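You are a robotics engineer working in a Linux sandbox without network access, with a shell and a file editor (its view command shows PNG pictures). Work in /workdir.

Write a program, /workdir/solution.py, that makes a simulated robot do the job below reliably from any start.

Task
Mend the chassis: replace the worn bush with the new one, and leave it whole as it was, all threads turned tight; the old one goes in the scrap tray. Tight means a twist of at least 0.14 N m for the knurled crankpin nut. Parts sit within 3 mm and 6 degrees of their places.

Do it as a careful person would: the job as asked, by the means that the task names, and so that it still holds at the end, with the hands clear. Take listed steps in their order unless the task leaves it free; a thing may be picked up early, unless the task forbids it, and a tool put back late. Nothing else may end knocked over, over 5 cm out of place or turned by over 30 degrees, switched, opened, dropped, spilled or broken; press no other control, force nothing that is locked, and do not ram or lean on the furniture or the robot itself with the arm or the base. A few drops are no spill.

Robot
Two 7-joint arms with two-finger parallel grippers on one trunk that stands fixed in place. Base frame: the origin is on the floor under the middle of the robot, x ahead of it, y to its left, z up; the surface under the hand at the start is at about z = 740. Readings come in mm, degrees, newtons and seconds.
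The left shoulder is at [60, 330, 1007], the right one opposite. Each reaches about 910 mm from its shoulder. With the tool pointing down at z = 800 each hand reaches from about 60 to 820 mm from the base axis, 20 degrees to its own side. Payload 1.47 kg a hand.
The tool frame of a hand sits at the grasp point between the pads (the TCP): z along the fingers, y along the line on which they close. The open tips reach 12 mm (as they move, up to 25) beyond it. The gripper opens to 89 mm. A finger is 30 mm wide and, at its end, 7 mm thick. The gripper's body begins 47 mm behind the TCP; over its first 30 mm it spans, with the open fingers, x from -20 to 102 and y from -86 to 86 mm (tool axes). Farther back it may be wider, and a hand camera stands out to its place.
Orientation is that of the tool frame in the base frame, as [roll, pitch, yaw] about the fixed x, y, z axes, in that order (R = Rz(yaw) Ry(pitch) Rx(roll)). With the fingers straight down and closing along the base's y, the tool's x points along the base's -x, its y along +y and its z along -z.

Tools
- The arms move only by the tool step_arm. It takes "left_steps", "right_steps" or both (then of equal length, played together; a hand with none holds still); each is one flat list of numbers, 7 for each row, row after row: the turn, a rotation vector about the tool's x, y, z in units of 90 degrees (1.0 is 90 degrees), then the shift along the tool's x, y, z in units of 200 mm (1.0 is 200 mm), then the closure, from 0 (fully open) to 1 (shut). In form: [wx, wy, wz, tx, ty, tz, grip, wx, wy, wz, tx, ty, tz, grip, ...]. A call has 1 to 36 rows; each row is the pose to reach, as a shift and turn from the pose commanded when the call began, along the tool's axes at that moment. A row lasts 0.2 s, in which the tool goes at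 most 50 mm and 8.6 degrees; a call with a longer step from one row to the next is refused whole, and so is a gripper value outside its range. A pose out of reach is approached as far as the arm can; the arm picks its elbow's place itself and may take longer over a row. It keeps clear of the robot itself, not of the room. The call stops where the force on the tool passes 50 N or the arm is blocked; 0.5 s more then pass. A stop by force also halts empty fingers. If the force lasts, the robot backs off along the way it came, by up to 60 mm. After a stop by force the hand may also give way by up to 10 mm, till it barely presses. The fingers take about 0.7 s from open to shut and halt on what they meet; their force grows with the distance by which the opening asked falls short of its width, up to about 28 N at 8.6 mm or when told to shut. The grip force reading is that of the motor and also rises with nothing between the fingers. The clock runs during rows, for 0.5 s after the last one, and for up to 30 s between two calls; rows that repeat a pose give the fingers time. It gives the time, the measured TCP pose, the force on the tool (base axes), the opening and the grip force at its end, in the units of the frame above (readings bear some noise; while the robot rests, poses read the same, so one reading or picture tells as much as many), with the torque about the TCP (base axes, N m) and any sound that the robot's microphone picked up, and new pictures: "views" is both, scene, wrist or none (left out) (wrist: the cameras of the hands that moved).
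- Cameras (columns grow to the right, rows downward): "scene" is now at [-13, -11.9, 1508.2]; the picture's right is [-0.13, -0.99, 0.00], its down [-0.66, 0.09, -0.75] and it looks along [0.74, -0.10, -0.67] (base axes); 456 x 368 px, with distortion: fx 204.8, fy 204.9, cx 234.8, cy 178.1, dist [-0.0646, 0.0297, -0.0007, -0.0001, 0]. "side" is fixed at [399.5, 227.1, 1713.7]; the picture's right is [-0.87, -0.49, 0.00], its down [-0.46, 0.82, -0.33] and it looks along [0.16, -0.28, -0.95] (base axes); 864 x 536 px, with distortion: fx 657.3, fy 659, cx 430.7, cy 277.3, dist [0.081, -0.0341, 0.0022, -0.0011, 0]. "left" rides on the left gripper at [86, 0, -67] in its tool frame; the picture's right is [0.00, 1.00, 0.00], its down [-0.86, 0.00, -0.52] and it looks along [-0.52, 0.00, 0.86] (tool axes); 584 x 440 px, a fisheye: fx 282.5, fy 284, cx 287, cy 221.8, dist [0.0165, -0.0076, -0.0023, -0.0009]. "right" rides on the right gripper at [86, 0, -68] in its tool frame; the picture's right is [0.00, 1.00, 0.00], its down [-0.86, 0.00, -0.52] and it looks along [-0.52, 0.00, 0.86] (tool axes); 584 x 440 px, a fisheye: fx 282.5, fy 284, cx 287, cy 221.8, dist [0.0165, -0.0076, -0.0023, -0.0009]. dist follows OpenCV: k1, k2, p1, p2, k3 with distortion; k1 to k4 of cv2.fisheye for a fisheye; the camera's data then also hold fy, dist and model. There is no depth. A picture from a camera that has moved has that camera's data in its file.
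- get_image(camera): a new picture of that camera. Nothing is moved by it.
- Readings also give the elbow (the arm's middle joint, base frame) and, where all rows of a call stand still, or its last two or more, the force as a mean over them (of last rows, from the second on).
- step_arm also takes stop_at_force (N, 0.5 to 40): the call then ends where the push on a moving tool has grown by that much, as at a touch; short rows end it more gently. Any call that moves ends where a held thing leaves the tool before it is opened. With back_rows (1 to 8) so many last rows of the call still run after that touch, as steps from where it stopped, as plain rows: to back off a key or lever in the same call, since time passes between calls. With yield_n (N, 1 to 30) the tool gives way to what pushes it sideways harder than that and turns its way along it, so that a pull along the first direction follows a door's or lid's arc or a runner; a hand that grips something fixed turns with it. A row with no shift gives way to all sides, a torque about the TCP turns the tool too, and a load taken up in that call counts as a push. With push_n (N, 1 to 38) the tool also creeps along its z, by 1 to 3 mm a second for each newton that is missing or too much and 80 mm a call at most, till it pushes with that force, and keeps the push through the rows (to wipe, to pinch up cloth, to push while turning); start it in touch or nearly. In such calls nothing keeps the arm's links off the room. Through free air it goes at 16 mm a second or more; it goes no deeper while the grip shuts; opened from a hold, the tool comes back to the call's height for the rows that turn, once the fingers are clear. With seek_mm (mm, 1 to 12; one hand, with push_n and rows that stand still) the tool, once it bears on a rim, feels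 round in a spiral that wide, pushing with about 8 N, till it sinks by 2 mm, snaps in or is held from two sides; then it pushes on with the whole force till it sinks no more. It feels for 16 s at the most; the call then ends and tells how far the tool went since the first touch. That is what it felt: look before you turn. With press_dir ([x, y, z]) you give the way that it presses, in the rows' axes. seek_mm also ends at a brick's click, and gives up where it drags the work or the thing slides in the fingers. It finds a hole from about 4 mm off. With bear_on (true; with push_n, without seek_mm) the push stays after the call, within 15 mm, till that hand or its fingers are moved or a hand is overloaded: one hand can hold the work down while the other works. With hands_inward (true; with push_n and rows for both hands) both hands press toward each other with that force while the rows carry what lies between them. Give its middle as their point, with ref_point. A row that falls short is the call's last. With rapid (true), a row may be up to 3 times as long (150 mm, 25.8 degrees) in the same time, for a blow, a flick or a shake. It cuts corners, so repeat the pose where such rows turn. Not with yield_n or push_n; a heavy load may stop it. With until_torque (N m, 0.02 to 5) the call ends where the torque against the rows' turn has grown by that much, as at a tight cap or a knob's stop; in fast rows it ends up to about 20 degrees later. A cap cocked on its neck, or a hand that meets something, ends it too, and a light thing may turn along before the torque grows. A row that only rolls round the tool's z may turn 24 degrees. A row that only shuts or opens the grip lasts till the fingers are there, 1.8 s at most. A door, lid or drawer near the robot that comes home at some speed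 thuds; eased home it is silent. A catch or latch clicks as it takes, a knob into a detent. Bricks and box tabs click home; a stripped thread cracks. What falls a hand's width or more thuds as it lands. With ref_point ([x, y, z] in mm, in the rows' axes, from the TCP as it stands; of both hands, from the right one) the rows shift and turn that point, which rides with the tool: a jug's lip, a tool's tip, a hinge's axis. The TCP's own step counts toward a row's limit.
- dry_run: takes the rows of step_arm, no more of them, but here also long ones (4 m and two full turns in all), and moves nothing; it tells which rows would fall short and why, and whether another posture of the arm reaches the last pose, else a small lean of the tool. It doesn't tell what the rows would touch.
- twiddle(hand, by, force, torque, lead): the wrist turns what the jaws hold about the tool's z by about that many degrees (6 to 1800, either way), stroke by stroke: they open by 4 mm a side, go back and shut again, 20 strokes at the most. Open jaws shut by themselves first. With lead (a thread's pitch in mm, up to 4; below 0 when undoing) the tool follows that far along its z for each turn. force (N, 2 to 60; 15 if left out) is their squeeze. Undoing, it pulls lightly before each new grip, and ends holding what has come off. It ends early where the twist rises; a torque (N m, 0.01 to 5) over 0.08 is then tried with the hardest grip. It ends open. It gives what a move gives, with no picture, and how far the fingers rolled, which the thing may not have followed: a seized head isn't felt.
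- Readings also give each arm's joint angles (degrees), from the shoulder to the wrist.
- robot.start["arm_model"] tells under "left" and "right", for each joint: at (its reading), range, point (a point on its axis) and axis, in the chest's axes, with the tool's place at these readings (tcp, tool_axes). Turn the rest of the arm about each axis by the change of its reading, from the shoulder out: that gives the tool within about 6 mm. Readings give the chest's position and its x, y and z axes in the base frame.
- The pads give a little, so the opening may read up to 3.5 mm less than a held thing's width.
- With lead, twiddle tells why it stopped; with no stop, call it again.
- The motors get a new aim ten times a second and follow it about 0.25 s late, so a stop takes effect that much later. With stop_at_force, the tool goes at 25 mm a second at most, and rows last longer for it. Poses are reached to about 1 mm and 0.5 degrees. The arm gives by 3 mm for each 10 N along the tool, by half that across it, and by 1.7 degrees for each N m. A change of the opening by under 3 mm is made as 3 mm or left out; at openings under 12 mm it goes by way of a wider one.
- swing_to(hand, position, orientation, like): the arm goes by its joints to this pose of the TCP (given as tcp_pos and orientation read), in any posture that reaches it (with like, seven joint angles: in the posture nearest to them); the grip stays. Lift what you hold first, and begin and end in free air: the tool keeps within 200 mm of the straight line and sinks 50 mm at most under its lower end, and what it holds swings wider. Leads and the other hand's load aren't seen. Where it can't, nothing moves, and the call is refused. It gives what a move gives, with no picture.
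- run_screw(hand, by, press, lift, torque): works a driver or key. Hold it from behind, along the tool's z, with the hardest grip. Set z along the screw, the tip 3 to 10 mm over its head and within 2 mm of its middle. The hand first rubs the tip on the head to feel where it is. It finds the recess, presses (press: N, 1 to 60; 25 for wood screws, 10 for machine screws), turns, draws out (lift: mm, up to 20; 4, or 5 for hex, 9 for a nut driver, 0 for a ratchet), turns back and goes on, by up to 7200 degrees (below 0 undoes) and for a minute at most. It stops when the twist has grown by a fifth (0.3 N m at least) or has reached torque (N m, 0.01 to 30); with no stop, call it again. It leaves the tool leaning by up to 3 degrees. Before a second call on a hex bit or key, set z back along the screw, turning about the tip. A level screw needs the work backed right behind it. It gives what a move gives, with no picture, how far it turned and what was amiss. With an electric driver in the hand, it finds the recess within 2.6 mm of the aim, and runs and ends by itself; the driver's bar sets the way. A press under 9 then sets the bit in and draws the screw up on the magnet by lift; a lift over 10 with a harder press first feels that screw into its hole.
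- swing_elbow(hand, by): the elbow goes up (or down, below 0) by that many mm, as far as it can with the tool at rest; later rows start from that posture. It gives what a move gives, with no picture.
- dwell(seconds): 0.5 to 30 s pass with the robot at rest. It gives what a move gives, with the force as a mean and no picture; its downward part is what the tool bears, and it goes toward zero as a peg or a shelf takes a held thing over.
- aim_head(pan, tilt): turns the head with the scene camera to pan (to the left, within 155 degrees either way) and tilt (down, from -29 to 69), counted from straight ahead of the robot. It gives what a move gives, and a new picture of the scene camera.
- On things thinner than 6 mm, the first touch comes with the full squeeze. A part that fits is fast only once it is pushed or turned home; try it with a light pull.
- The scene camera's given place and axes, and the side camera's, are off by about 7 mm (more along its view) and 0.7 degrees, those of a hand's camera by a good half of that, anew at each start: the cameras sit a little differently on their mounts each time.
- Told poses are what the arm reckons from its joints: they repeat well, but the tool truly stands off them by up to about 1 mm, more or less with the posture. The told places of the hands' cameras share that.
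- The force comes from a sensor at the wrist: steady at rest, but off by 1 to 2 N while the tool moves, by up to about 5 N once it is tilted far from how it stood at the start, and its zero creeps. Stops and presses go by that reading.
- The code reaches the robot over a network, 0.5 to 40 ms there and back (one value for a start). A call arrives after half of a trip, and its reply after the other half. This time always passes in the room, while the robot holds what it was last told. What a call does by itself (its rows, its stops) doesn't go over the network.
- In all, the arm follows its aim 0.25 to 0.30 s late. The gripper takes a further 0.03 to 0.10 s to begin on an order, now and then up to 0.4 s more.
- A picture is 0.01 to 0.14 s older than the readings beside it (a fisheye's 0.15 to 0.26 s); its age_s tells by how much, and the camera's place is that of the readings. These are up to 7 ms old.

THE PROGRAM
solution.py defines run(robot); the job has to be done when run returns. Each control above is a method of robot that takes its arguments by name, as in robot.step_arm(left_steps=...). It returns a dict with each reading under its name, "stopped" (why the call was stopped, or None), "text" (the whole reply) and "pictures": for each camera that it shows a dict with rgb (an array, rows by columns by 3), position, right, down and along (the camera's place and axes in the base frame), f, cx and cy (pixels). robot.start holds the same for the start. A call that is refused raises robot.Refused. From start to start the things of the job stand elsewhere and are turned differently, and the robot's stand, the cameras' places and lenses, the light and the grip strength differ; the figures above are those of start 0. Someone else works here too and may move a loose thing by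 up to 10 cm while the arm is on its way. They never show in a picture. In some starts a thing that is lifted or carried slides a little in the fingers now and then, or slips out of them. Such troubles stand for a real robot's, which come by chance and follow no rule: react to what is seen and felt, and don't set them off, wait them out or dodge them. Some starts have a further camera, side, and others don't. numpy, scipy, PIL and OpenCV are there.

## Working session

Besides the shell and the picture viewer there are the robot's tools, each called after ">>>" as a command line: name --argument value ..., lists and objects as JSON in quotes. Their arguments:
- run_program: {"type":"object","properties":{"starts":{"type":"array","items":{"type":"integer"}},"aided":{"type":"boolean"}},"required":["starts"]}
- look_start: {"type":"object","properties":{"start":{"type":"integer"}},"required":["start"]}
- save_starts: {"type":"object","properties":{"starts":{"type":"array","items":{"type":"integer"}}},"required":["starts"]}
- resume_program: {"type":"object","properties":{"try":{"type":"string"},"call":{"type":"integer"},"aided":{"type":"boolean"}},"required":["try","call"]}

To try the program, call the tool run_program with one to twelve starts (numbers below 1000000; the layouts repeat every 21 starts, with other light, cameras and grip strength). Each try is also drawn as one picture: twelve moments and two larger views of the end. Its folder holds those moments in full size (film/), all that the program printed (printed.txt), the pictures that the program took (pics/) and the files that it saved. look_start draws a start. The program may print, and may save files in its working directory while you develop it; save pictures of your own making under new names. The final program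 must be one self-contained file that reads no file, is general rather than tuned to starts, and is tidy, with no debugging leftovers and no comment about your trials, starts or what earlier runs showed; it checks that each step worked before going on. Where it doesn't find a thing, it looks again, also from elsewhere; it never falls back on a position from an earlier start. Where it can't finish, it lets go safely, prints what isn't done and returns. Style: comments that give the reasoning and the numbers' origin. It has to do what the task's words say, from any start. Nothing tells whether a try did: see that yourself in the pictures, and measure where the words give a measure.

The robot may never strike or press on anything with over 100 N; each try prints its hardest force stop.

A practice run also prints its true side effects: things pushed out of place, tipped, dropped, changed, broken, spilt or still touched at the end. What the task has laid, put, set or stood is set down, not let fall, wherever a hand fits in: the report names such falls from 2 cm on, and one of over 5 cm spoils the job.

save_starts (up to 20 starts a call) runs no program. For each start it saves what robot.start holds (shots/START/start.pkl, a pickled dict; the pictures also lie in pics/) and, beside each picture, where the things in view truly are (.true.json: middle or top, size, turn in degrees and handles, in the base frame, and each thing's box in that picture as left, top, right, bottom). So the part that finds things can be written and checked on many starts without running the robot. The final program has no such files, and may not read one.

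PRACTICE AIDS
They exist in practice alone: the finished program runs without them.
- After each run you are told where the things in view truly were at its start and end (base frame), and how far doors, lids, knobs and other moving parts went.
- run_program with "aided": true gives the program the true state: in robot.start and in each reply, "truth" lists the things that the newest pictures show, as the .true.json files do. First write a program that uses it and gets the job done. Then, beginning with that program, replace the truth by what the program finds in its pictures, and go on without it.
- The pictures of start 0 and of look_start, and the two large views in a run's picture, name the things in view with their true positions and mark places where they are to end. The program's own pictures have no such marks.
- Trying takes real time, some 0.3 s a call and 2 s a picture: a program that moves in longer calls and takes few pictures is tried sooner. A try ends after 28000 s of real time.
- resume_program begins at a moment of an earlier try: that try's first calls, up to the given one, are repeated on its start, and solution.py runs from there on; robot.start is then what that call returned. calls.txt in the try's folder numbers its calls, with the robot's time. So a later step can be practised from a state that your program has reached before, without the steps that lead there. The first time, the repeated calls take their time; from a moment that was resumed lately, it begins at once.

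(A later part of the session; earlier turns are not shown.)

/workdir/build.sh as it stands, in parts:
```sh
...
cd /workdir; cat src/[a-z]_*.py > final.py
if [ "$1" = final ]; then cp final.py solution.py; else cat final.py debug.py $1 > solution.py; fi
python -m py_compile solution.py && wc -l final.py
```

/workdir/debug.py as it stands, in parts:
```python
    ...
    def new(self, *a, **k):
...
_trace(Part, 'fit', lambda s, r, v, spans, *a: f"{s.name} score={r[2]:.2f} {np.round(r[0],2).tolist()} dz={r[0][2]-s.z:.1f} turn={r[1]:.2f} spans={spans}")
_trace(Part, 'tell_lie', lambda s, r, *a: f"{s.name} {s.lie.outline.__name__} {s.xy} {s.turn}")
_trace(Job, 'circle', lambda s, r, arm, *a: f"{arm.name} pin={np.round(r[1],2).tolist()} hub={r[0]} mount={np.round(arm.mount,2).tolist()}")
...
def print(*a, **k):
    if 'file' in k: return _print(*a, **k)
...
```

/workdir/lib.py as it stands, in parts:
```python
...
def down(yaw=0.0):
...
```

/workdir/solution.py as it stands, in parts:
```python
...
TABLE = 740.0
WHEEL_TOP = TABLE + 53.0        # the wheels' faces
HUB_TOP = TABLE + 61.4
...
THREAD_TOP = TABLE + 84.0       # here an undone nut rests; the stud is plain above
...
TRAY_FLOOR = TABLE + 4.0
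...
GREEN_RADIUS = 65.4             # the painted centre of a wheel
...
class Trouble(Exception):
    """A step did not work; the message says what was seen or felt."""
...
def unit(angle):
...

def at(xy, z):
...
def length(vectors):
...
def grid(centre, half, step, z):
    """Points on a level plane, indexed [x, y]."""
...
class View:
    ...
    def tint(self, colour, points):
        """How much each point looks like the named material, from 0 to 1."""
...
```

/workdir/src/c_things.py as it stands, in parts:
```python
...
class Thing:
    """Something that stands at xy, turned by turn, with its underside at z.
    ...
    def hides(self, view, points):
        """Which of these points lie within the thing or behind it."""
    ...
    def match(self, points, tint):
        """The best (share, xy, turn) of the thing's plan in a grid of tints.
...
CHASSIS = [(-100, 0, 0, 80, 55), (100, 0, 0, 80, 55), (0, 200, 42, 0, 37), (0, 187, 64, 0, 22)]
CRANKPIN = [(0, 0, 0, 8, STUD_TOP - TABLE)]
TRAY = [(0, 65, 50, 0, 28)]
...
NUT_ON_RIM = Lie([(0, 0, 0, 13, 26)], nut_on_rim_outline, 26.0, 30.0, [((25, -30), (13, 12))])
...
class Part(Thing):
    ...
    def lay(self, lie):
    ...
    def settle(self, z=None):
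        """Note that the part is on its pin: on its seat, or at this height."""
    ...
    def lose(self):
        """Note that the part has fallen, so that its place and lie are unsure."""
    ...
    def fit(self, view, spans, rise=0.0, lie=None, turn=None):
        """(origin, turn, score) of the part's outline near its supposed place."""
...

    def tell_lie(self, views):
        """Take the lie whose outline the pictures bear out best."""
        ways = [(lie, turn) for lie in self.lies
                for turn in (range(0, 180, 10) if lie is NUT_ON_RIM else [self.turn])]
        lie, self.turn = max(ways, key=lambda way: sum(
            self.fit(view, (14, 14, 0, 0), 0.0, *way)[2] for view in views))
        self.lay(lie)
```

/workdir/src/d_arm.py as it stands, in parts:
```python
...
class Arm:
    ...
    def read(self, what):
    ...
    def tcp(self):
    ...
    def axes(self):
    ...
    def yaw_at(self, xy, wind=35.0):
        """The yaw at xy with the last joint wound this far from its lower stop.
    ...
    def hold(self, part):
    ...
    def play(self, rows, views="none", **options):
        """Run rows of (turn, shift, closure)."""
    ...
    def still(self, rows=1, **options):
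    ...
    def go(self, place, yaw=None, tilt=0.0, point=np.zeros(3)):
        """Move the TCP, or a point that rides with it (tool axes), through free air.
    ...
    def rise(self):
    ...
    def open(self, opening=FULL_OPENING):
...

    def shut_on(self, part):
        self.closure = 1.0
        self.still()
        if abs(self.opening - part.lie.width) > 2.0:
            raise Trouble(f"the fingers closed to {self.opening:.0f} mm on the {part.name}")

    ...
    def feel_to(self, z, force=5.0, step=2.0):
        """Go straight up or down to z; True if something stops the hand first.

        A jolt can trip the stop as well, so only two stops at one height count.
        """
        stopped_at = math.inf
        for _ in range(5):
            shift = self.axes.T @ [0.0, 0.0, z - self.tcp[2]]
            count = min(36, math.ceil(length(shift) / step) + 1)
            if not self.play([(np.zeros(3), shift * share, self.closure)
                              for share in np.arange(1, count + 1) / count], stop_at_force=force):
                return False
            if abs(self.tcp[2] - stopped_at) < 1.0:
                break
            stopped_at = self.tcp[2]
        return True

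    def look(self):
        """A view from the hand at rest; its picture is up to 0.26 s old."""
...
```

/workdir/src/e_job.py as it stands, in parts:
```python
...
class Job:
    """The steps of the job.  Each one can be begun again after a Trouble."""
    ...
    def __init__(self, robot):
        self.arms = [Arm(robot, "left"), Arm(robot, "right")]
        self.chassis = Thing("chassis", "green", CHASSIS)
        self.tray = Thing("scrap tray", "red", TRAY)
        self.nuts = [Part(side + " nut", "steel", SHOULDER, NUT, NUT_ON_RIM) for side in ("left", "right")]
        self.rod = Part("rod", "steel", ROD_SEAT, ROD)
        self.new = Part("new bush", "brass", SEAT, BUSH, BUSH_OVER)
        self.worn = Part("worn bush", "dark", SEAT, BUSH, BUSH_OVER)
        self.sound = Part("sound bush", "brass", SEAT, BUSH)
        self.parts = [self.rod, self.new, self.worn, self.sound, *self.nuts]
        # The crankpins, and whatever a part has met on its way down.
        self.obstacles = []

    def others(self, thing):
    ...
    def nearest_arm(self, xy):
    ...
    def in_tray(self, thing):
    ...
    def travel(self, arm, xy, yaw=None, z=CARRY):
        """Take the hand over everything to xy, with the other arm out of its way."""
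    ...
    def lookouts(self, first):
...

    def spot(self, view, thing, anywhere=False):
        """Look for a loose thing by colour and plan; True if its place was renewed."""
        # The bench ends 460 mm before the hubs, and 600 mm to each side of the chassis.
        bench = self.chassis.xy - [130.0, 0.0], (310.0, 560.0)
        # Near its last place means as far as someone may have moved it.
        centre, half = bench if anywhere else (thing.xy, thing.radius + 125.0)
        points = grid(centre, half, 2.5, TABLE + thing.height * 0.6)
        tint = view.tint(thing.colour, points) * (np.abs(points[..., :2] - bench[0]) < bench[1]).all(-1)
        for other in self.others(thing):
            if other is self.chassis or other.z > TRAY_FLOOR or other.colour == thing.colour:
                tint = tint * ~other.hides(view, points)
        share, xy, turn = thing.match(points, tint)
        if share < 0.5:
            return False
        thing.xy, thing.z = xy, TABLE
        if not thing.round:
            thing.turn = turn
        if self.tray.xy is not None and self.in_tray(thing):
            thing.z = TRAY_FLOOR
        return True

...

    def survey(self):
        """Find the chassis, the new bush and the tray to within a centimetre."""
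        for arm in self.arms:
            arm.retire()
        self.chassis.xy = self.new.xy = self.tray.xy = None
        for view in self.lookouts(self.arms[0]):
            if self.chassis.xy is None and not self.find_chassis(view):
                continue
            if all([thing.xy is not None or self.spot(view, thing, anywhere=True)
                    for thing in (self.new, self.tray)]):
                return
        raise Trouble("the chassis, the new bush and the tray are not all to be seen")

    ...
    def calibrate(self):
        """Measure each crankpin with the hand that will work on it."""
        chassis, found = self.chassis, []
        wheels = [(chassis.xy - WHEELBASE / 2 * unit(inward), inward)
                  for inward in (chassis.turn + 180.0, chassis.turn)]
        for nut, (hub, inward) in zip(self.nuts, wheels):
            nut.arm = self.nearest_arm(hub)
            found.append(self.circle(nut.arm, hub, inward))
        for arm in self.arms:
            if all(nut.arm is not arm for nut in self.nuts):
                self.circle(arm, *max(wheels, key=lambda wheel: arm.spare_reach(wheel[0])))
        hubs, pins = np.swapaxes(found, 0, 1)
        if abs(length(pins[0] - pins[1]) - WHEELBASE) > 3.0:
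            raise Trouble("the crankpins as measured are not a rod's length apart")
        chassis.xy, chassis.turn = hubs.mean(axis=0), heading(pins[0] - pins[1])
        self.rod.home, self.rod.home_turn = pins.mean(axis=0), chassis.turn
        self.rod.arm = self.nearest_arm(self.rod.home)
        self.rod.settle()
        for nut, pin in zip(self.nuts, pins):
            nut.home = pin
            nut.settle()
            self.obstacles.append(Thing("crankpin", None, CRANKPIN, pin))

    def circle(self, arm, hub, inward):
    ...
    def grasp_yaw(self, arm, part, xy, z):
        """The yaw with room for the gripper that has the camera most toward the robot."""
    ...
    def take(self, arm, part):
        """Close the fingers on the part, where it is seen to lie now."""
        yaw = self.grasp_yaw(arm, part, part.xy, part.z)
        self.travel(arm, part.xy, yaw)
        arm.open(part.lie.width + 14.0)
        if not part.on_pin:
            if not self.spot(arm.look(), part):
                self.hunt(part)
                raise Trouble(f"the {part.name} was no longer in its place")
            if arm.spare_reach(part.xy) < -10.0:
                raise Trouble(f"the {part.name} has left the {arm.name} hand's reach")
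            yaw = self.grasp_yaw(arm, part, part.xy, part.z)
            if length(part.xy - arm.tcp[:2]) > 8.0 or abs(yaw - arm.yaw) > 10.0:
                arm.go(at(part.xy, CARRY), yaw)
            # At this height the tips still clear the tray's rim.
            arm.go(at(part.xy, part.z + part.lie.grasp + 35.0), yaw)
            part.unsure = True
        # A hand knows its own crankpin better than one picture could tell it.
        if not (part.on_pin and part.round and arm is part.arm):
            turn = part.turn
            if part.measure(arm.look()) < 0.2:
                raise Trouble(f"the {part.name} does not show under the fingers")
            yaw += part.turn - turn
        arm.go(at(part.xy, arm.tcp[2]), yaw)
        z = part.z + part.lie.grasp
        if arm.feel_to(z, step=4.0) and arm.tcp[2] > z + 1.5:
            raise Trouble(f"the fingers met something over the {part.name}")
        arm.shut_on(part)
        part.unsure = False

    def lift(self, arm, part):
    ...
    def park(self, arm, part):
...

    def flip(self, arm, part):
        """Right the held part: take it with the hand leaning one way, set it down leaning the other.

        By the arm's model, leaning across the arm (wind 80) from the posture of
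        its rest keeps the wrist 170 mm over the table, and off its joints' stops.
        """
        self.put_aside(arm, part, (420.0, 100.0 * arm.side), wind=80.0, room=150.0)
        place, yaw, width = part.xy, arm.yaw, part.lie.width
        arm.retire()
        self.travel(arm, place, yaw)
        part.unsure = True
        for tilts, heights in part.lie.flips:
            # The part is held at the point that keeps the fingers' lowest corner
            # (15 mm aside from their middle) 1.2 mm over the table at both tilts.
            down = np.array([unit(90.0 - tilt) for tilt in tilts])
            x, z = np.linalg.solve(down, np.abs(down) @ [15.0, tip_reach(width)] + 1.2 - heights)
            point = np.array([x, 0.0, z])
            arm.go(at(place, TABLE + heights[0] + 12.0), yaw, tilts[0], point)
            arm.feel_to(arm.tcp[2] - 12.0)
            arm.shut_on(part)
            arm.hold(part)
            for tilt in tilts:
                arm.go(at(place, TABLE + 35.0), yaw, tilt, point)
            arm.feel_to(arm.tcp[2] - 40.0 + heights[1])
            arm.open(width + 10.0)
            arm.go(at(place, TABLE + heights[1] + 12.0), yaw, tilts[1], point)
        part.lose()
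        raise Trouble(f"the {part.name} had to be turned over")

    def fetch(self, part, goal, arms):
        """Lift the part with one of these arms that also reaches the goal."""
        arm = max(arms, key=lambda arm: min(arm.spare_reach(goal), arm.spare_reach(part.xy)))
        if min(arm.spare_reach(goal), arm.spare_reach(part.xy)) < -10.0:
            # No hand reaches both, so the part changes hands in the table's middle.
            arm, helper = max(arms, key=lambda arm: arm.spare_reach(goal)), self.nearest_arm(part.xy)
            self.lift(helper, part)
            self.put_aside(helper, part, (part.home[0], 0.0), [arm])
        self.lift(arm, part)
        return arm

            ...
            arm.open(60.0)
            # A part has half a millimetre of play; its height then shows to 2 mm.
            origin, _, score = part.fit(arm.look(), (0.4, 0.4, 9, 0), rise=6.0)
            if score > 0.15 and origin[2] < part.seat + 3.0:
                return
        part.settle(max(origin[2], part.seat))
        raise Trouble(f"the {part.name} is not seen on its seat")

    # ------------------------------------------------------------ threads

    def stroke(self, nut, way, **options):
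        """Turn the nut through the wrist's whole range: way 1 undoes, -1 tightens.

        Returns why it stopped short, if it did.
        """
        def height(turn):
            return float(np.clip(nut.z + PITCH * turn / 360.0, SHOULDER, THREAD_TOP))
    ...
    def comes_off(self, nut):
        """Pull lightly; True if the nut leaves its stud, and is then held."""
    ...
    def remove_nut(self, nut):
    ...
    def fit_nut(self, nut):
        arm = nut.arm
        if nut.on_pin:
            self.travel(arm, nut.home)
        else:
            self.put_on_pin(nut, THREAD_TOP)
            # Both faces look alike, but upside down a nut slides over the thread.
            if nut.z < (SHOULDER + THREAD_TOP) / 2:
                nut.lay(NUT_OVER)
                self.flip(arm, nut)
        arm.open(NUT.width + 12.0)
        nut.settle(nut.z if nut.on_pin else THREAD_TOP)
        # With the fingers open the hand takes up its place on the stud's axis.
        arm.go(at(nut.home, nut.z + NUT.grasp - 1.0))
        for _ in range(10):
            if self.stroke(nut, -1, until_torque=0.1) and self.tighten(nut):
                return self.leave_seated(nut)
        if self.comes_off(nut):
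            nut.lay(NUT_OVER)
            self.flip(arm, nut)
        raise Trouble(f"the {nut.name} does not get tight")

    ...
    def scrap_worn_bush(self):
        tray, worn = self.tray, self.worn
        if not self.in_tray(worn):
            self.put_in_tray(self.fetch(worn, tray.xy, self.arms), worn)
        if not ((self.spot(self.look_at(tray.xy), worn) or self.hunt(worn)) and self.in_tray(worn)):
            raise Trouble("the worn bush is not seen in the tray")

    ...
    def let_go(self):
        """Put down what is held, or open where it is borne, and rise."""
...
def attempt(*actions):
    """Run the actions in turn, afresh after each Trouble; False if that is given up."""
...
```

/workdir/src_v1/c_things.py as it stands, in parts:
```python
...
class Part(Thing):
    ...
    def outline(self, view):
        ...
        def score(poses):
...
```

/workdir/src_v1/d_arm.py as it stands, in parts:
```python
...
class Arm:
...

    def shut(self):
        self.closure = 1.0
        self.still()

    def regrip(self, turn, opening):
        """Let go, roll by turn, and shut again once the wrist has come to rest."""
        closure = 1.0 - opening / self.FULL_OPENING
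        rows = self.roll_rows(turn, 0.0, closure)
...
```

>>> run_program --starts '[0,1,4,6,8,9,11,12,13,14,15,16]' --aided true

```text
start 0: the program ran to its end; ended at 280 s after 143 calls; force stops 0; side effects: cw nut is still touched; picture: runs/020_start0/film.png
truly, at the start (base frame, mm): new bush middle [732.0, 236.0, 747.0], turned -63.0 degrees; crankpin bush middle [659.0, -120.0, 808.0], turned -90.0 degrees; short coupling rod middle [659.0, -20.0, 810.0], turned -90.0 degrees; knurled crankpin nut middle [659.0, 80.0, 822.0], turned -90.0 degrees; knurled crankpin nut middle [659.0, -120.0, 822.0], turned -90.0 degrees; worn bush middle [659.0, 80.0, 808.0], turned -90.0 degrees; tray top [521.0, -252.0, 744.0], turned -109.0 degrees; scrap tray middle [521.0, -252.0, 754.0], turned -109.0 degrees
truly, at the end (base frame, mm): new bush middle [732.0, 236.0, 747.0], turned -63.0 degrees; crankpin bush middle [659.0, -119.0, 808.0], turned -90.0 degrees; short coupling rod middle [551.0, -10.0, 752.0], turned -71.0 degrees; knurled crankpin nut middle [525.0, 104.0, 746.0], turned 28.0 degrees; knurled crankpin nut middle [648.0, -146.0, 801.0], turned -27.0 degrees; worn bush middle [643.0, 92.0, 815.0], turned -112.0 degrees; tray top [521.0, -252.0, 744.0], turned -109.0 degrees; scrap tray middle [521.0, -252.0, 754.0], turned -109.0 degrees; chassis leaflet middle [886.0, -72.0, 873.0], turned -95.0 degrees
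[68] DROP left nut 3  (array([-112.5,   23.5,    6. ]), 0)
[100] DROP right nut 3  (array([-10.9, -26.7,  61. ]), 82)
[118] DROP rod 40 moving (array([-107.7,   10.4,   12. ]), 176)
[136] DROP worn bush 20  (array([-15.5,  12.5,  75. ]), 58)
[143] X the fingers met something over the sound bush

start 1: the program ran to its end; ended at 298 s after 150 calls; force stops 0; side effects: none; picture: runs/020_start1/film.png
truly, at the start (base frame, mm): new bush middle [550.0, 226.0, 747.0], turned -43.0 degrees; crankpin bush middle [659.0, -70.0, 808.0], turned -90.0 degrees; short coupling rod middle [659.0, 30.0, 810.0], turned -90.0 degrees; knurled crankpin nut middle [659.0, 130.0, 822.0], turned -90.0 degrees; knurled crankpin nut middle [659.0, -70.0, 822.0], turned -90.0 degrees; worn bush middle [659.0, 130.0, 808.0], turned -90.0 degrees; tray top [512.0, -162.0, 744.0], turned -113.0 degrees; scrap tray middle [512.0, -162.0, 754.0], turned -113.0 degrees
truly, at the end (base frame, mm): new bush middle [550.0, 226.0, 747.0], turned -43.0 degrees; crankpin bush middle [615.0, 12.0, 747.0], turned -24.0 degrees; short coupling rod middle [431.0, 70.0, 745.0], turned -91.0 degrees; knurled crankpin nut middle [593.0, 124.0, 746.0], turned -46.0 degrees; knurled crankpin nut middle [531.0, 11.0, 746.0], turned -19.0 degrees; worn bush middle [561.0, 134.0, 754.0], turned -86.0 degrees; tray top [512.0, -162.0, 744.0], turned -113.0 degrees; scrap tray middle [512.0, -162.0, 754.0], turned -113.0 degrees; chassis leaflet middle [901.0, 0.0, 873.0], turned -92.0 degrees
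[68] DROP left nut 40  (array([-65.7,  -5.7,   6. ]), 180)
[132] DROP worn bush 20  (array([-97.7,   4.3,  14. ]), 18)
[150] DROP sound bush 20 moving (array([-44. ,  82.4,   7. ]), 0)

start 4: the program ran to its end; ended at 296 s after 147 calls; force stops 0; side effects: none; picture: runs/020_start4/film.png
truly, at the start (base frame, mm): new bush middle [506.0, 106.0, 747.0], turned -176.0 degrees; crankpin bush middle [609.0, -20.0, 808.0], turned -90.0 degrees; short coupling rod middle [609.0, 80.0, 810.0], turned -90.0 degrees; knurled crankpin nut middle [609.0, 180.0, 822.0], turned -90.0 degrees; knurled crankpin nut middle [609.0, -20.0, 822.0], turned -90.0 degrees; worn bush middle [609.0, 180.0, 808.0], turned -90.0 degrees; tray top [495.0, -251.0, 744.0], turned -91.0 degrees; scrap tray middle [495.0, -251.0, 754.0], turned -91.0 degrees
truly, at the end (base frame, mm): new bush middle [506.0, 106.0, 747.0], turned -176.0 degrees; crankpin bush middle [609.0, -20.0, 808.0], turned -91.0 degrees; short coupling rod middle [391.0, 88.0, 745.0], turned -90.0 degrees; knurled crankpin nut middle [490.0, 250.0, 746.0], turned 19.0 degrees; knurled crankpin nut middle [470.0, -71.0, 746.0], turned -33.0 degrees; worn bush middle [575.0, 160.0, 802.0], turned -93.0 degrees; tray top [495.0, -251.0, 744.0], turned -91.0 degrees; scrap tray middle [495.0, -251.0, 754.0], turned -91.0 degrees; chassis leaflet middle [860.0, 176.0, 873.0], turned -92.0 degrees
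[129] DROP worn bush 40  (array([-33.9, -21.3,  62. ]), 0)
[147] DROP sound bush 3  (array([ 0.4,  0.1, 68. ]), 0)

start 6: the program ran to its end; ended at 295 s after 153 calls; force stops 0; side effects: none; picture: runs/020_start6/film.png
truly, at the start (base frame, mm): new bush middle [661.0, 297.0, 747.0], turned -176.0 degrees; crankpin bush middle [609.0, -70.0, 808.0], turned -90.0 degrees; short coupling rod middle [609.0, 30.0, 810.0], turned -90.0 degrees; knurled crankpin nut middle [609.0, 130.0, 822.0], turned -90.0 degrees; knurled crankpin nut middle [609.0, -70.0, 822.0], turned -90.0 degrees; worn bush middle [609.0, 130.0, 808.0], turned -90.0 degrees; tray top [697.0, -333.0, 744.0], turned -121.0 degrees; scrap tray middle [697.0, -333.0, 754.0], turned -121.0 degrees
truly, at the end (base frame, mm): 
[98] DROP right nut 40 moving (array([-109.6,   -9.8,    6. ]), 180)
[118] DROP rod 20  None
[135] DROP worn bush 30  None
[153] DROP sound bush 40  None

start 8: the program ran to its end; ended at 252 s after 124 calls; force stops 0; side effects: cw rod is still touched; picture: runs/020_start8/film.png
truly, at the start (base frame, mm): new bush middle [523.0, 308.0, 747.0], turned 137.0 degrees; crankpin bush middle [609.0, -20.0, 808.0], turned -90.0 degrees; short coupling rod middle [609.0, 80.0, 810.0], turned -90.0 degrees; knurled crankpin nut middle [609.0, 180.0, 822.0], turned -90.0 degrees; knurled crankpin nut middle [609.0, -20.0, 822.0], turned -90.0 degrees; worn bush middle [609.0, 180.0, 808.0], turned -90.0 degrees; tray top [600.0, -283.0, 744.0], turned -87.0 degrees; scrap tray middle [600.0, -283.0, 754.0], turned -87.0 degrees
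truly, at the end (base frame, mm): new bush middle [523.0, 308.0, 747.0], turned 137.0 degrees; crankpin bush middle [609.0, -19.0, 808.0], turned -90.0 degrees; short coupling rod middle [609.0, 81.0, 810.0], turned -90.0 degrees; knurled crankpin nut middle [537.0, 232.0, 753.0], turned -84.0 degrees; knurled crankpin nut middle [490.0, -90.0, 746.0], turned -33.0 degrees; worn bush middle [609.0, 181.0, 808.0], turned -91.0 degrees; tray top [600.0, -283.0, 744.0], turned -87.0 degrees; scrap tray middle [600.0, -283.0, 754.0], turned -87.0 degrees; chassis leaflet middle [861.0, 17.0, 873.0], turned -87.0 degrees; fire bar middle [395.0, -537.0, 764.0], turned 0.0 degrees; fire bar middle [395.0, -570.0, 764.0], turned 0.0 degrees; fire bar middle [395.0, -603.0, 764.0], turned 0.0 degrees; fire bar middle [395.0, -636.0, 764.0], turned 0.0 degrees; fire bar middle [395.0, -669.0, 764.0], turned 0.0 degrees
[68] DROP left nut 40 moving (array([-72.2,  51.5,  13. ]), 90)
[118] DROP rod 10 moving (array([-1.2,  0.8, 70. ]), 0)
[124] X the fingers met something over the worn bush

start 9: the program ran to its end; ended at 291 s after 151 calls; force stops 0; side effects: none; picture: runs/020_start9/film.png
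truly, at the start (base frame, mm): new bush middle [602.0, 143.0, 747.0], turned 6.0 degrees; crankpin bush middle [659.0, -20.0, 808.0], turned -90.0 degrees; short coupling rod middle [659.0, 80.0, 810.0], turned -90.0 degrees; knurled crankpin nut middle [659.0, 180.0, 822.0], turned -90.0 degrees; knurled crankpin nut middle [659.0, -20.0, 822.0], turned -90.0 degrees; worn bush middle [659.0, 180.0, 808.0], turned -90.0 degrees; tray top [635.0, -241.0, 744.0], turned -90.0 degrees; scrap tray middle [635.0, -241.0, 754.0], turned -90.0 degrees
truly, at the end (base frame, mm): new bush middle [602.0, 143.0, 747.0], turned 6.0 degrees; crankpin bush middle [659.0, -20.0, 808.0], turned -80.0 degrees; short coupling rod middle [509.0, -29.0, 745.0], turned -91.0 degrees; knurled crankpin nut middle [576.0, 164.0, 753.0], turned -95.0 degrees; knurled crankpin nut middle [509.0, -129.0, 756.0], turned -14.0 degrees; worn bush middle [572.0, 132.0, 750.0], turned -64.0 degrees; tray top [635.0, -241.0, 744.0], turned -90.0 degrees; scrap tray middle [635.0, -241.0, 754.0], turned -90.0 degrees; chassis leaflet middle [907.0, 174.0, 873.0], turned -98.0 degrees
[68] DROP left nut 30  (array([-83.1, -16.8,  13. ]), 90)
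[100] DROP right nut 0  (array([ 0. , -0.4, 90. ]), 0)
[133] DROP worn bush 30  (array([-58.1, -36.8,   7. ]), 0)
[151] DROP sound bush 10 moving (array([ 0. , -0.4, 68. ]), 0)

start 11: the program ran to its end; ended at 288 s after 151 calls; force stops 0; side effects: cw bush worn was dropped, not set down; picture: runs/020_start11/film.png
truly, at the start (base frame, mm): new bush middle [560.0, 259.0, 747.0], turned 90.0 degrees; crankpin bush middle [659.0, -20.0, 808.0], turned -90.0 degrees; short coupling rod middle [659.0, 80.0, 810.0], turned -90.0 degrees; knurled crankpin nut middle [659.0, 180.0, 822.0], turned -90.0 degrees; knurled crankpin nut middle [659.0, -20.0, 822.0], turned -90.0 degrees; worn bush middle [659.0, 180.0, 808.0], turned -90.0 degrees; tray top [590.0, -198.0, 744.0], turned -52.0 degrees; scrap tray middle [590.0, -198.0, 754.0], turned -52.0 degrees; chassis leaflet middle [938.0, 206.0, 873.0], turned -89.0 degrees
truly, at the end (base frame, mm): new bush middle [560.0, 259.0, 747.0], turned 90.0 degrees; crankpin bush middle [659.0, -20.0, 808.0], turned -87.0 degrees; short coupling rod middle [511.0, 50.0, 745.0], turned -90.0 degrees; knurled crankpin nut middle [511.0, 150.0, 756.0], turned -21.0 degrees; knurled crankpin nut middle [144.0, 80.0, 59.0], turned 104.0 degrees; worn bush middle [520.0, 231.0, 747.0], turned -86.0 degrees; tray top [590.0, -198.0, 744.0], turned -52.0 degrees; scrap tray middle [590.0, -198.0, 754.0], turned -52.0 degrees; chassis leaflet middle [938.0, 206.0, 873.0], turned -89.0 degrees
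[68] DROP left nut 0  (array([ 0.3, -0.3, 90. ]), 0)
[100] DROP right nut 3  (array([  0.3, 200. ,  90. ]), 0)
[133] DROP worn bush 40 moving (array([-98.7,  78.7,   7. ]), 0)
[151] DROP sound bush 3  (array([ 0.3,  0. , 68. ]), 0)

start 12: the program ran to its end; ended at 307 s after 156 calls; force stops 0; side effects: none; picture: runs/020_start12/film.png
truly, at the start (base frame, mm): new bush middle [458.0, 263.0, 747.0], turned -75.0 degrees; crankpin bush middle [609.0, -120.0, 808.0], turned -90.0 degrees; short coupling rod middle [609.0, -20.0, 810.0], turned -90.0 degrees; knurled crankpin nut middle [609.0, 80.0, 822.0], turned -90.0 degrees; knurled crankpin nut middle [609.0, -120.0, 822.0], turned -90.0 degrees; worn bush middle [609.0, 80.0, 808.0], turned -90.0 degrees; tray top [593.0, -336.0, 744.0], turned -81.0 degrees; scrap tray middle [593.0, -336.0, 754.0], turned -81.0 degrees
truly, at the end (base frame, mm): new bush middle [458.0, 263.0, 747.0], turned -75.0 degrees; crankpin bush middle [619.0, -73.0, 791.0], turned 12.0 degrees; short coupling rod middle [510.0, 6.0, 745.0], turned -94.0 degrees; knurled crankpin nut middle [490.0, 151.0, 746.0], turned 28.0 degrees; knurled crankpin nut middle [490.0, -190.0, 746.0], turned -36.0 degrees; worn bush middle [609.0, 80.0, 808.0], turned -87.0 degrees; tray top [593.0, -336.0, 744.0], turned -81.0 degrees; chassis leaflet middle [859.0, -120.0, 873.0], turned -93.0 degrees; scrap tray middle [593.0, -336.0, 754.0], turned -81.0 degrees
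[120] DROP rod 30  (array([-99.2,  26.4,   5. ]), 180)
[138] DROP worn bush 0  (array([-0.4,  0.7, 68. ]), 0)
[156] DROP sound bush 20  (array([ 9.9, 47.1, 51. ]), 176)

start 13: the program ran to its end; ended at 299 s after 156 calls; force stops 0; side effects: none; picture: runs/020_start13/film.png
truly, at the start (base frame, mm): new bush middle [707.0, 363.0, 747.0], turned 107.0 degrees; crankpin bush middle [659.0, -70.0, 808.0], turned -90.0 degrees; short coupling rod middle [659.0, 30.0, 810.0], turned -90.0 degrees; knurled crankpin nut middle [659.0, 130.0, 822.0], turned -90.0 degrees; knurled crankpin nut middle [659.0, -70.0, 822.0], turned -90.0 degrees; worn bush middle [659.0, 130.0, 808.0], turned -90.0 degrees; tray top [647.0, -264.0, 744.0], turned -74.0 degrees; fire bar middle [445.0, -653.0, 764.0], turned 0.0 degrees; fire bar middle [445.0, -620.0, 764.0], turned 0.0 degrees; fire bar middle [445.0, -686.0, 764.0], turned 0.0 degrees; fire bar middle [445.0, -587.0, 764.0], turned 0.0 degrees; fire bar middle [445.0, -719.0, 764.0], turned 0.0 degrees; ashpan middle [452.0, -855.0, 765.0], turned -90.0 degrees
truly, at the end (base frame, mm): new bush middle [707.0, 363.0, 747.0], turned 107.0 degrees; crankpin bush middle [637.0, -45.0, 805.0], turned -87.0 degrees; short coupling rod middle [557.0, 15.0, 752.0], turned -93.0 degrees; knurled crankpin nut middle [718.0, 177.0, 794.0], turned 108.0 degrees; knurled crankpin nut middle [541.0, -80.0, 746.0], turned 147.0 degrees; worn bush middle [628.0, 107.0, 802.0], turned -101.0 degrees; tray top [647.0, -264.0, 744.0], turned -74.0 degrees; scrap tray middle [647.0, -264.0, 754.0], turned -74.0 degrees; chassis leaflet middle [903.0, -5.0, 873.0], turned -98.0 degrees
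[69] DROP left nut 10 moving (array([59.3, 47.4, 54. ]), 48)
[101] DROP right nut 0  (array([ 0.1, -0.4, 90. ]), 0)
[121] DROP rod 20  (array([-101.8,  -15. ,   12. ]), 176)
[138] DROP worn bush 40  (array([-30.7, -22.6,  62. ]), 0)
[156] DROP sound bush 30  (array([-21.9,  24.6,  65. ]), 12)

start 14: the program ran to its end; ended at 304 s after 151 calls; force stops 0; side effects: cw bush worn was dropped, not set down; picture: runs/020_start14/film.png
truly, at the start (base frame, mm): new bush middle [637.0, 325.0, 747.0], turned 144.0 degrees; crankpin bush middle [659.0, -20.0, 808.0], turned -90.0 degrees; short coupling rod middle [659.0, 80.0, 810.0], turned -90.0 degrees; knurled crankpin nut middle [659.0, 180.0, 822.0], turned -90.0 degrees; knurled crankpin nut middle [659.0, -20.0, 822.0], turned -90.0 degrees; worn bush middle [659.0, 180.0, 808.0], turned -90.0 degrees; tray top [687.0, -282.0, 744.0], turned -74.0 degrees; scrap tray middle [687.0, -282.0, 754.0], turned -74.0 degrees
truly, at the end (base frame, mm): new bush middle [637.0, 325.0, 747.0], turned 144.0 degrees; crankpin bush middle [648.0, 1.0, 810.0], turned -161.0 degrees; short coupling rod middle [510.0, 90.0, 745.0], turned -90.0 degrees; knurled crankpin nut middle [510.0, 190.0, 756.0], turned -22.0 degrees; knurled crankpin nut middle [644.0, -49.0, 797.0], turned -41.0 degrees; worn bush middle [548.0, 236.0, 747.0], turned -177.0 degrees; tray top [687.0, -282.0, 744.0], turned -74.0 degrees; chassis leaflet middle [892.0, 153.0, 873.0], turned -79.0 degrees; scrap tray middle [687.0, -282.0, 754.0], turned -74.0 degrees
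[68] DROP left nut 0  (array([-0.1, -0.1, 90. ]), 0)
[100] DROP right nut 20  (array([-14.7, -30.1,  57. ]), 125)
[133] DROP worn bush 40  (array([-111.1,   55.9,    7. ]), 0)
[151] DROP sound bush 30 moving (array([-10.7,  19.9,  70. ]), 51)

start 15: the program ran to its end; ended at 302 s after 152 calls; force stops 0; side effects: cw nut on the floor; cw bush worn was dropped, not set down; picture: runs/020_start15/film.png
truly, at the start (base frame, mm): new bush middle [605.0, 309.0, 747.0], turned 113.0 degrees; crankpin bush middle [659.0, -20.0, 808.0], turned -90.0 degrees; short coupling rod middle [659.0, 80.0, 810.0], turned -90.0 degrees; knurled crankpin nut middle [659.0, 180.0, 822.0], turned -90.0 degrees; knurled crankpin nut middle [659.0, -20.0, 822.0], turned -90.0 degrees; worn bush middle [659.0, 180.0, 808.0], turned -90.0 degrees; tray top [709.0, -261.0, 744.0], turned -53.0 degrees
truly, at the end (base frame, mm): new bush middle [605.0, 309.0, 747.0], turned 113.0 degrees; crankpin bush middle [578.0, -79.0, 747.0], turned -144.0 degrees; short coupling rod middle [531.0, 51.0, 745.0], turned -90.0 degrees; knurled crankpin nut middle [531.0, 150.0, 756.0], turned -22.0 degrees; knurled crankpin nut middle [-3387.0, 633.0, 13.0], turned -172.0 degrees; worn bush middle [616.0, 51.0, 747.0], turned -51.0 degrees; tray top [709.0, -261.0, 744.0], turned -53.0 degrees; chassis leaflet middle [903.0, 32.0, 873.0], turned -89.0 degrees; scrap tray middle [709.0, -261.0, 754.0], turned -53.0 degrees
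[68] DROP left nut 0  (array([ 0.5,  0.7, 90. ]), 0)
[100] DROP right nut 3  (array([ -0.9, 201.7,  90. ]), 0)
[134] DROP worn bush 20 moving (array([ -42.5, -128.3,    7. ]), 0)
[152] DROP sound bush 20 moving (array([-43.9,  72.7,   7. ]), 0)

start 16: the program ran to its end; ended at 244 s after 112 calls; force stops 0; side effects: none; picture: runs/020_start16/film.png
truly, at the start (base frame, mm): new bush middle [430.0, 271.0, 747.0], turned -168.0 degrees; crankpin bush middle [609.0, -70.0, 808.0], turned -90.0 degrees; short coupling rod middle [609.0, 30.0, 810.0], turned -90.0 degrees; knurled crankpin nut middle [609.0, 130.0, 822.0], turned -90.0 degrees; knurled crankpin nut middle [609.0, -70.0, 822.0], turned -90.0 degrees; worn bush middle [609.0, 130.0, 808.0], turned -90.0 degrees; tray top [514.0, -303.0, 744.0], turned -117.0 degrees; scrap tray middle [514.0, -303.0, 754.0], turned -117.0 degrees
truly, at the end (base frame, mm): new bush middle [430.0, 271.0, 747.0], turned -168.0 degrees; crankpin bush middle [609.0, -69.0, 808.0], turned -90.0 degrees; short coupling rod middle [609.0, 31.0, 810.0], turned -90.0 degrees; knurled crankpin nut middle [609.0, 130.0, 830.0], turned -8.0 degrees; knurled crankpin nut middle [490.0, -130.0, 746.0], turned -28.0 degrees; worn bush middle [609.0, 130.0, 808.0], turned -90.0 degrees; tray top [514.0, -303.0, 744.0], turned -117.0 degrees; chassis leaflet middle [856.0, 34.0, 873.0], turned -97.0 degrees; scrap tray middle [514.0, -303.0, 754.0], turned -117.0 degrees; fire bar middle [395.0, -587.0, 764.0], turned 0.0 degrees; fire bar middle [395.0, -620.0, 764.0], turned 0.0 degrees; fire bar middle [395.0, -653.0, 764.0], turned 0.0 degrees; fire bar middle [395.0, -686.0, 764.0], turned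 0.0 degrees
[73] DROP left nut 0  (array([-0.1, -0. , 90. ]), 0)
[112] X the rod slipped from the fingers
```

```bash
cd /workdir && python - <<'EOF'
p='src/e_job.py'; s=open(p).read()
i=s.index("    def spot("); j=s.index("    def survey(")
s=s[:i]+'''    def ground(self, view, thing, points, level):
        """The points of this level at which the thing's colour can only be its own."""
        steel = thing.colour == "steel"
        if level == WHEEL_TOP:
            # The tyres around the green are steel, too.
            reach = np.min([length(points[..., :2] - hub) for hub in self.hubs], axis=0)
            free = reach < GREEN_RADIUS + (0.0 if steel else 25.0)
        else:
            # The bench ends 460 mm before the hubs and 600 to the side.  From 70 mm
            # behind them stands the leaflet, whose paper has the hue of steel.
            x, y = np.moveaxis(points[..., :2] - self.chassis.xy, -1, 0)
            free = (x > -440.0) & (x < (70.0 if steel else 180.0)) & (np.abs(y) < 560.0)
            free &= ~self.chassis.hides(view, points)
        for other in self.others(thing):
            if other.z > TRAY_FLOOR or other.colour == thing.colour:
                free &= ~other.hides(view, points)
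        return free

    def spot(self, view, thing, anywhere=False, level=TABLE):
        """Look for a loose thing by colour and plan; True if its place was renewed."""
        # Near its last place means as far as someone may have moved it.
        centre, half = (self.chassis.xy, 560.0) if anywhere else (thing.xy, thing.radius + 125.0)
        points = grid(centre, half, 2.5, level + thing.height * 0.6)
        share, xy, turn = thing.match(
            points, view.tint(thing.colour, points) * self.ground(view, thing, points, level))
        if share < 0.5:
            return False
        thing.xy, thing.z = xy, level
        if not thing.round:
            thing.turn = turn
        if self.tray.xy is not None and self.in_tray(thing):
            thing.z = TRAY_FLOOR
        return True

    def hunt(self, thing):
        """Look for the thing all over the bench; True once it is found."""
        return any(self.spot(view, thing, anywhere=True)
                   for view in self.lookouts(self.nearest_arm(thing.xy)))

    def look_at(self, xy, wind=35.0):
        arm = self.nearest_arm(xy)
        self.travel(arm, xy, arm.yaw_at(xy, wind))
        arm.open(60.0)
        return arm.look()

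'''+s[j:]
i=s.index("    def flip("); j=s.index("    def fetch(")
flip=s[i:j]; s=s[:i]+s[j:]
k=s.index("    # ------------------------------------------------------------ threads")
s=s[:k]+'''    # ------------------------------------------------------------ after a fall

    def find_again(self):
        """See where and how each part lies that has fallen, or was not as expected."""
        for part in self.parts:
            if not part.unsure:
                continue
            part.lose()
            last = part.xy
            if not self.spot(self.look_at(last), part):
                if length(last - part.home) < 8.0 and self.felt_on_pin(part):
                    continue
                # On a wheel its height is unsure; two opposite views make up for that.
                places = [part.xy for wind in (35.0, 215.0)
                          if self.spot(self.look_at(last, wind), part, level=WHEEL_TOP)]
                if places:
                    part.xy = np.mean(places, axis=0)
                    self.rescue(part)
                if not self.hunt(part):
                    raise Trouble(f"the {part.name} is nowhere to be seen")
            # Outlines score 0.26 and more on a part that lies level.
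            if part.tell_lie([self.look_at(part.xy, wind) for wind in (35.0, 125.0)]) < 0.22:
                self.rescue(part)
            part.unsure = False

    def felt_on_pin(self, part):
        """Whether the fingers find that the part has fallen straight on to its pin."""
        part.settle(THREAD_TOP if part in self.nuts else None)
        try:
            self.take(part.arm, part)
        except Trouble:
            part.lose()
        self.let_go()
        return part.on_pin

    def rescue(self, part):
        """Take up a part that lies askew, by a wide grip, so that it can be laid flat."""
        arm, place = self.nearest_arm(part.xy), part.xy
        part.lay(part.lie._replace(width=2 * part.boxes[:, 3].max(), grasp=27.0))
        self.travel(arm, place, self.grasp_yaw(arm, part, place, part.z))
        arm.open(part.lie.width + 18.0)
        arm.feel_to(part.z + 27.0, step=3.0)
        arm.shut()
        if arm.opening < 3.0 or arm.feel_to(arm.tcp[2] + 30.0, force=10.0, step=3.0):
            self.obstacles.append(Thing("look-alike", part.colour, [(0, 0, 0, 6, part.z + 8 - TABLE)], place))
            raise Trouble(f"the fingers did not find the {part.name} where it seemed to be")
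        # It may yet swivel to its thinnest side, and hang lower than the fingertips.
        part.lay(part.lie._replace(width=9.0))
        part.z = arm.tcp[2] - 32.0
        arm.hold(part)
        raise Trouble(f"the {part.name} lay askew")

'''+flip+s[k:]
s=s.replace('''        arm.open(part.lie.width + 14.0)
        part.z = floor''','''        arm.open(arm.opening + 14.0)
        part.z = floor''')
s=s.replace('''        for nut, pin in zip(self.nuts, pins):
            nut.home = pin
            nut.settle()
            self.obstacles.append(Thing("crankpin", None, CRANKPIN, pin))
''','''        for nut, hub, pin in zip(self.nuts, self.hubs, pins):
            nut.home = pin
            nut.settle()
            self.obstacles += [Thing("hub", "steel", HUB, hub), Thing("crankpin", "steel", CRANKPIN, pin)]
''')
s=s.replace("        hubs, pins = np.swapaxes(found, 0, 1)","        self.hubs, pins = np.swapaxes(found, 0, 1)").replace("= hubs.mean(axis=0)","= self.hubs.mean(axis=0)")
s=s.replace('''        # The crankpins, and whatever a part has met on its way down.
        self.obstacles = []''','''        # Hubs and crankpins, and whatever else the fingers come upon.
        self.hubs, self.obstacles = [], []''')
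s=s.replace('''        if not ((self.spot(self.look_at(tray.xy), worn) or self.hunt(worn)) and self.in_tray(worn)):
''','''        view = self.look_at(tray.xy)
        seen = all(self.spot(view, thing) or self.hunt(thing) for thing in (tray, worn))
        if not (seen and self.in_tray(worn)):
''')
open(p,'w').write(s)
p='src/c_things.py'; s=open(p).read()
s=s.replace("CRANKPIN = [","HUB = [(0, 0, 0, 12, HUB_TOP - TABLE)]\nCRANKPIN = [")
i=s.index("    def tell_lie")
s=s[:i]+'''    def tell_lie(self, views):
        """Take the lie whose outline the pictures bear out best; returns its score."""
        ways = [(lie, turn) for lie in self.lies
                for turn in (range(0, 180, 10) if lie is NUT_ON_RIM else [self.turn])]
        spans = (14, 14, 0, 0 if self.round else 6)
        scores = [np.mean([self.fit(view, spans, 0.0, *way)[2] for view in views]) for way in ways]
        lie, self.turn = ways[np.argmax(scores)]
        self.lay(lie)
        return max(scores)
'''
open(p,'w').write(s)
p='src/d_arm.py'; s=open(p).read()
s=s.replace('''    def shut_on(self, part):
        self.closure = 1.0
        self.still()
''','''    def shut(self):
        self.closure = 1.0
        self.still()

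    def shut_on(self, part):
        self.shut()
''')
open(p,'w').write(s)
p='debug.py'; s=open(p).read()
s=s.replace('''{s.lie.outline.__name__} {s.xy} {s.turn}")''','''{s.lie.outline.__name__} {s.xy} {s.turn} score={r:.2f}")''')
open(p,'w').write(s)
EOF
cat > x4.py <<'EOF'

def run(robot):
    """Drop tests: each part is dropped near the chassis once, then has to be found and fitted again."""
    job = Job(robot)
    rng = np.random.default_rng(7 + int(abs(robot.start['left_tcp_pos'][0]*10 + robot.start['right_tcp_pos'][1]*1000)))
    A = lambda f: attempt(job.let_go, job.find_again, f)
    def drop(part, key):
        arm = part.arm
        arm.rise()
        d = rng.choice([0, 10, 20, 25, 30, 35, 40]); a = 180 + rng.uniform(-70, 70); moving = rng.random() < .3 and d >= 10
        arm.load = None
        c = 1 - (part.lie.width + 14) / 88.7
        if moving:
            arm.go(arm.tcp + at((d - 10) * unit(a), 0))
            arm.play([(np.zeros(3), arm.axes.T @ at(k * 30 * unit(a), 0), c) for k in (1, 2, 3)])
        else:
            arm.go(arm.tcp + at(d * unit(a), 0)); arm.open(part.lie.width + 14)
        part.xy = arm.tcp[:2]; part.lose()
        ts = [t for t in robot.get_image(camera=arm.name).get('truth') or [] if key in t['name'] and 'centre' in t]; _n[0] += 1
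        print('DROP', part.name, d, 'moving' if moving else '', [(np.array(t['centre']) - at(part.home, 740), t['tilt']) for t in ts])
    def off(nut):
        job.take(nut.arm, nut)
        for _ in range(8):
            job.stroke(nut, 1)
            if nut.z == THREAD_TOP and job.comes_off(nut): break
    def test(part, key, lift, after):
        if not A(lift): return False
        drop(part, key)
        ok = A(after); print('RESULT', part.name, ok)
        if not ok: part.unsure = False
        return True
    def retake(part):
        if part.on_pin and part in job.nuts: return job.remove_nut(part)
        arm = job.fetch(part, part.home, [part.arm])
        if part.lie.flips: job.flip(arm, part)
        job.park(arm, part)
    A(job.survey); A(job.calibrate)
    for nut in job.nuts: test(nut, 'nut', lambda: off(nut), lambda: retake(nut))
    test(job.rod, 'rod', lambda: job.lift(job.rod.arm, job.rod), lambda: retake(job.rod))
    A(job.tell_bushes_apart)
    test(job.worn, 'worn', lambda: job.lift(job.worn.arm, job.worn), job.scrap_worn_bush)
    def bring():
        arm = job.fetch(job.new, job.new.home, [job.new.arm]); job.travel(arm, job.new.home)
    test(job.new, 'new', bring, lambda: job.fit(job.new))
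    attempt(job.let_go, *(arm.retire for arm in job.arms))
EOF
sed -i 's/for _ in range(10):\n        try/X/' src/e_job.py; ./build.sh x4.py; sed -i '0,/    for _ in range(10):\n        try/s///' solution.py; python - <<'EOF'
s=open('/workdir/solution.py').read()
s=s.replace("    for _ in range(10):\n        try:","    for _ in range(5):\n        try:")
open('/workdir/solution.py','w').write(s)
EOF
```

```text
1290 final.py
```

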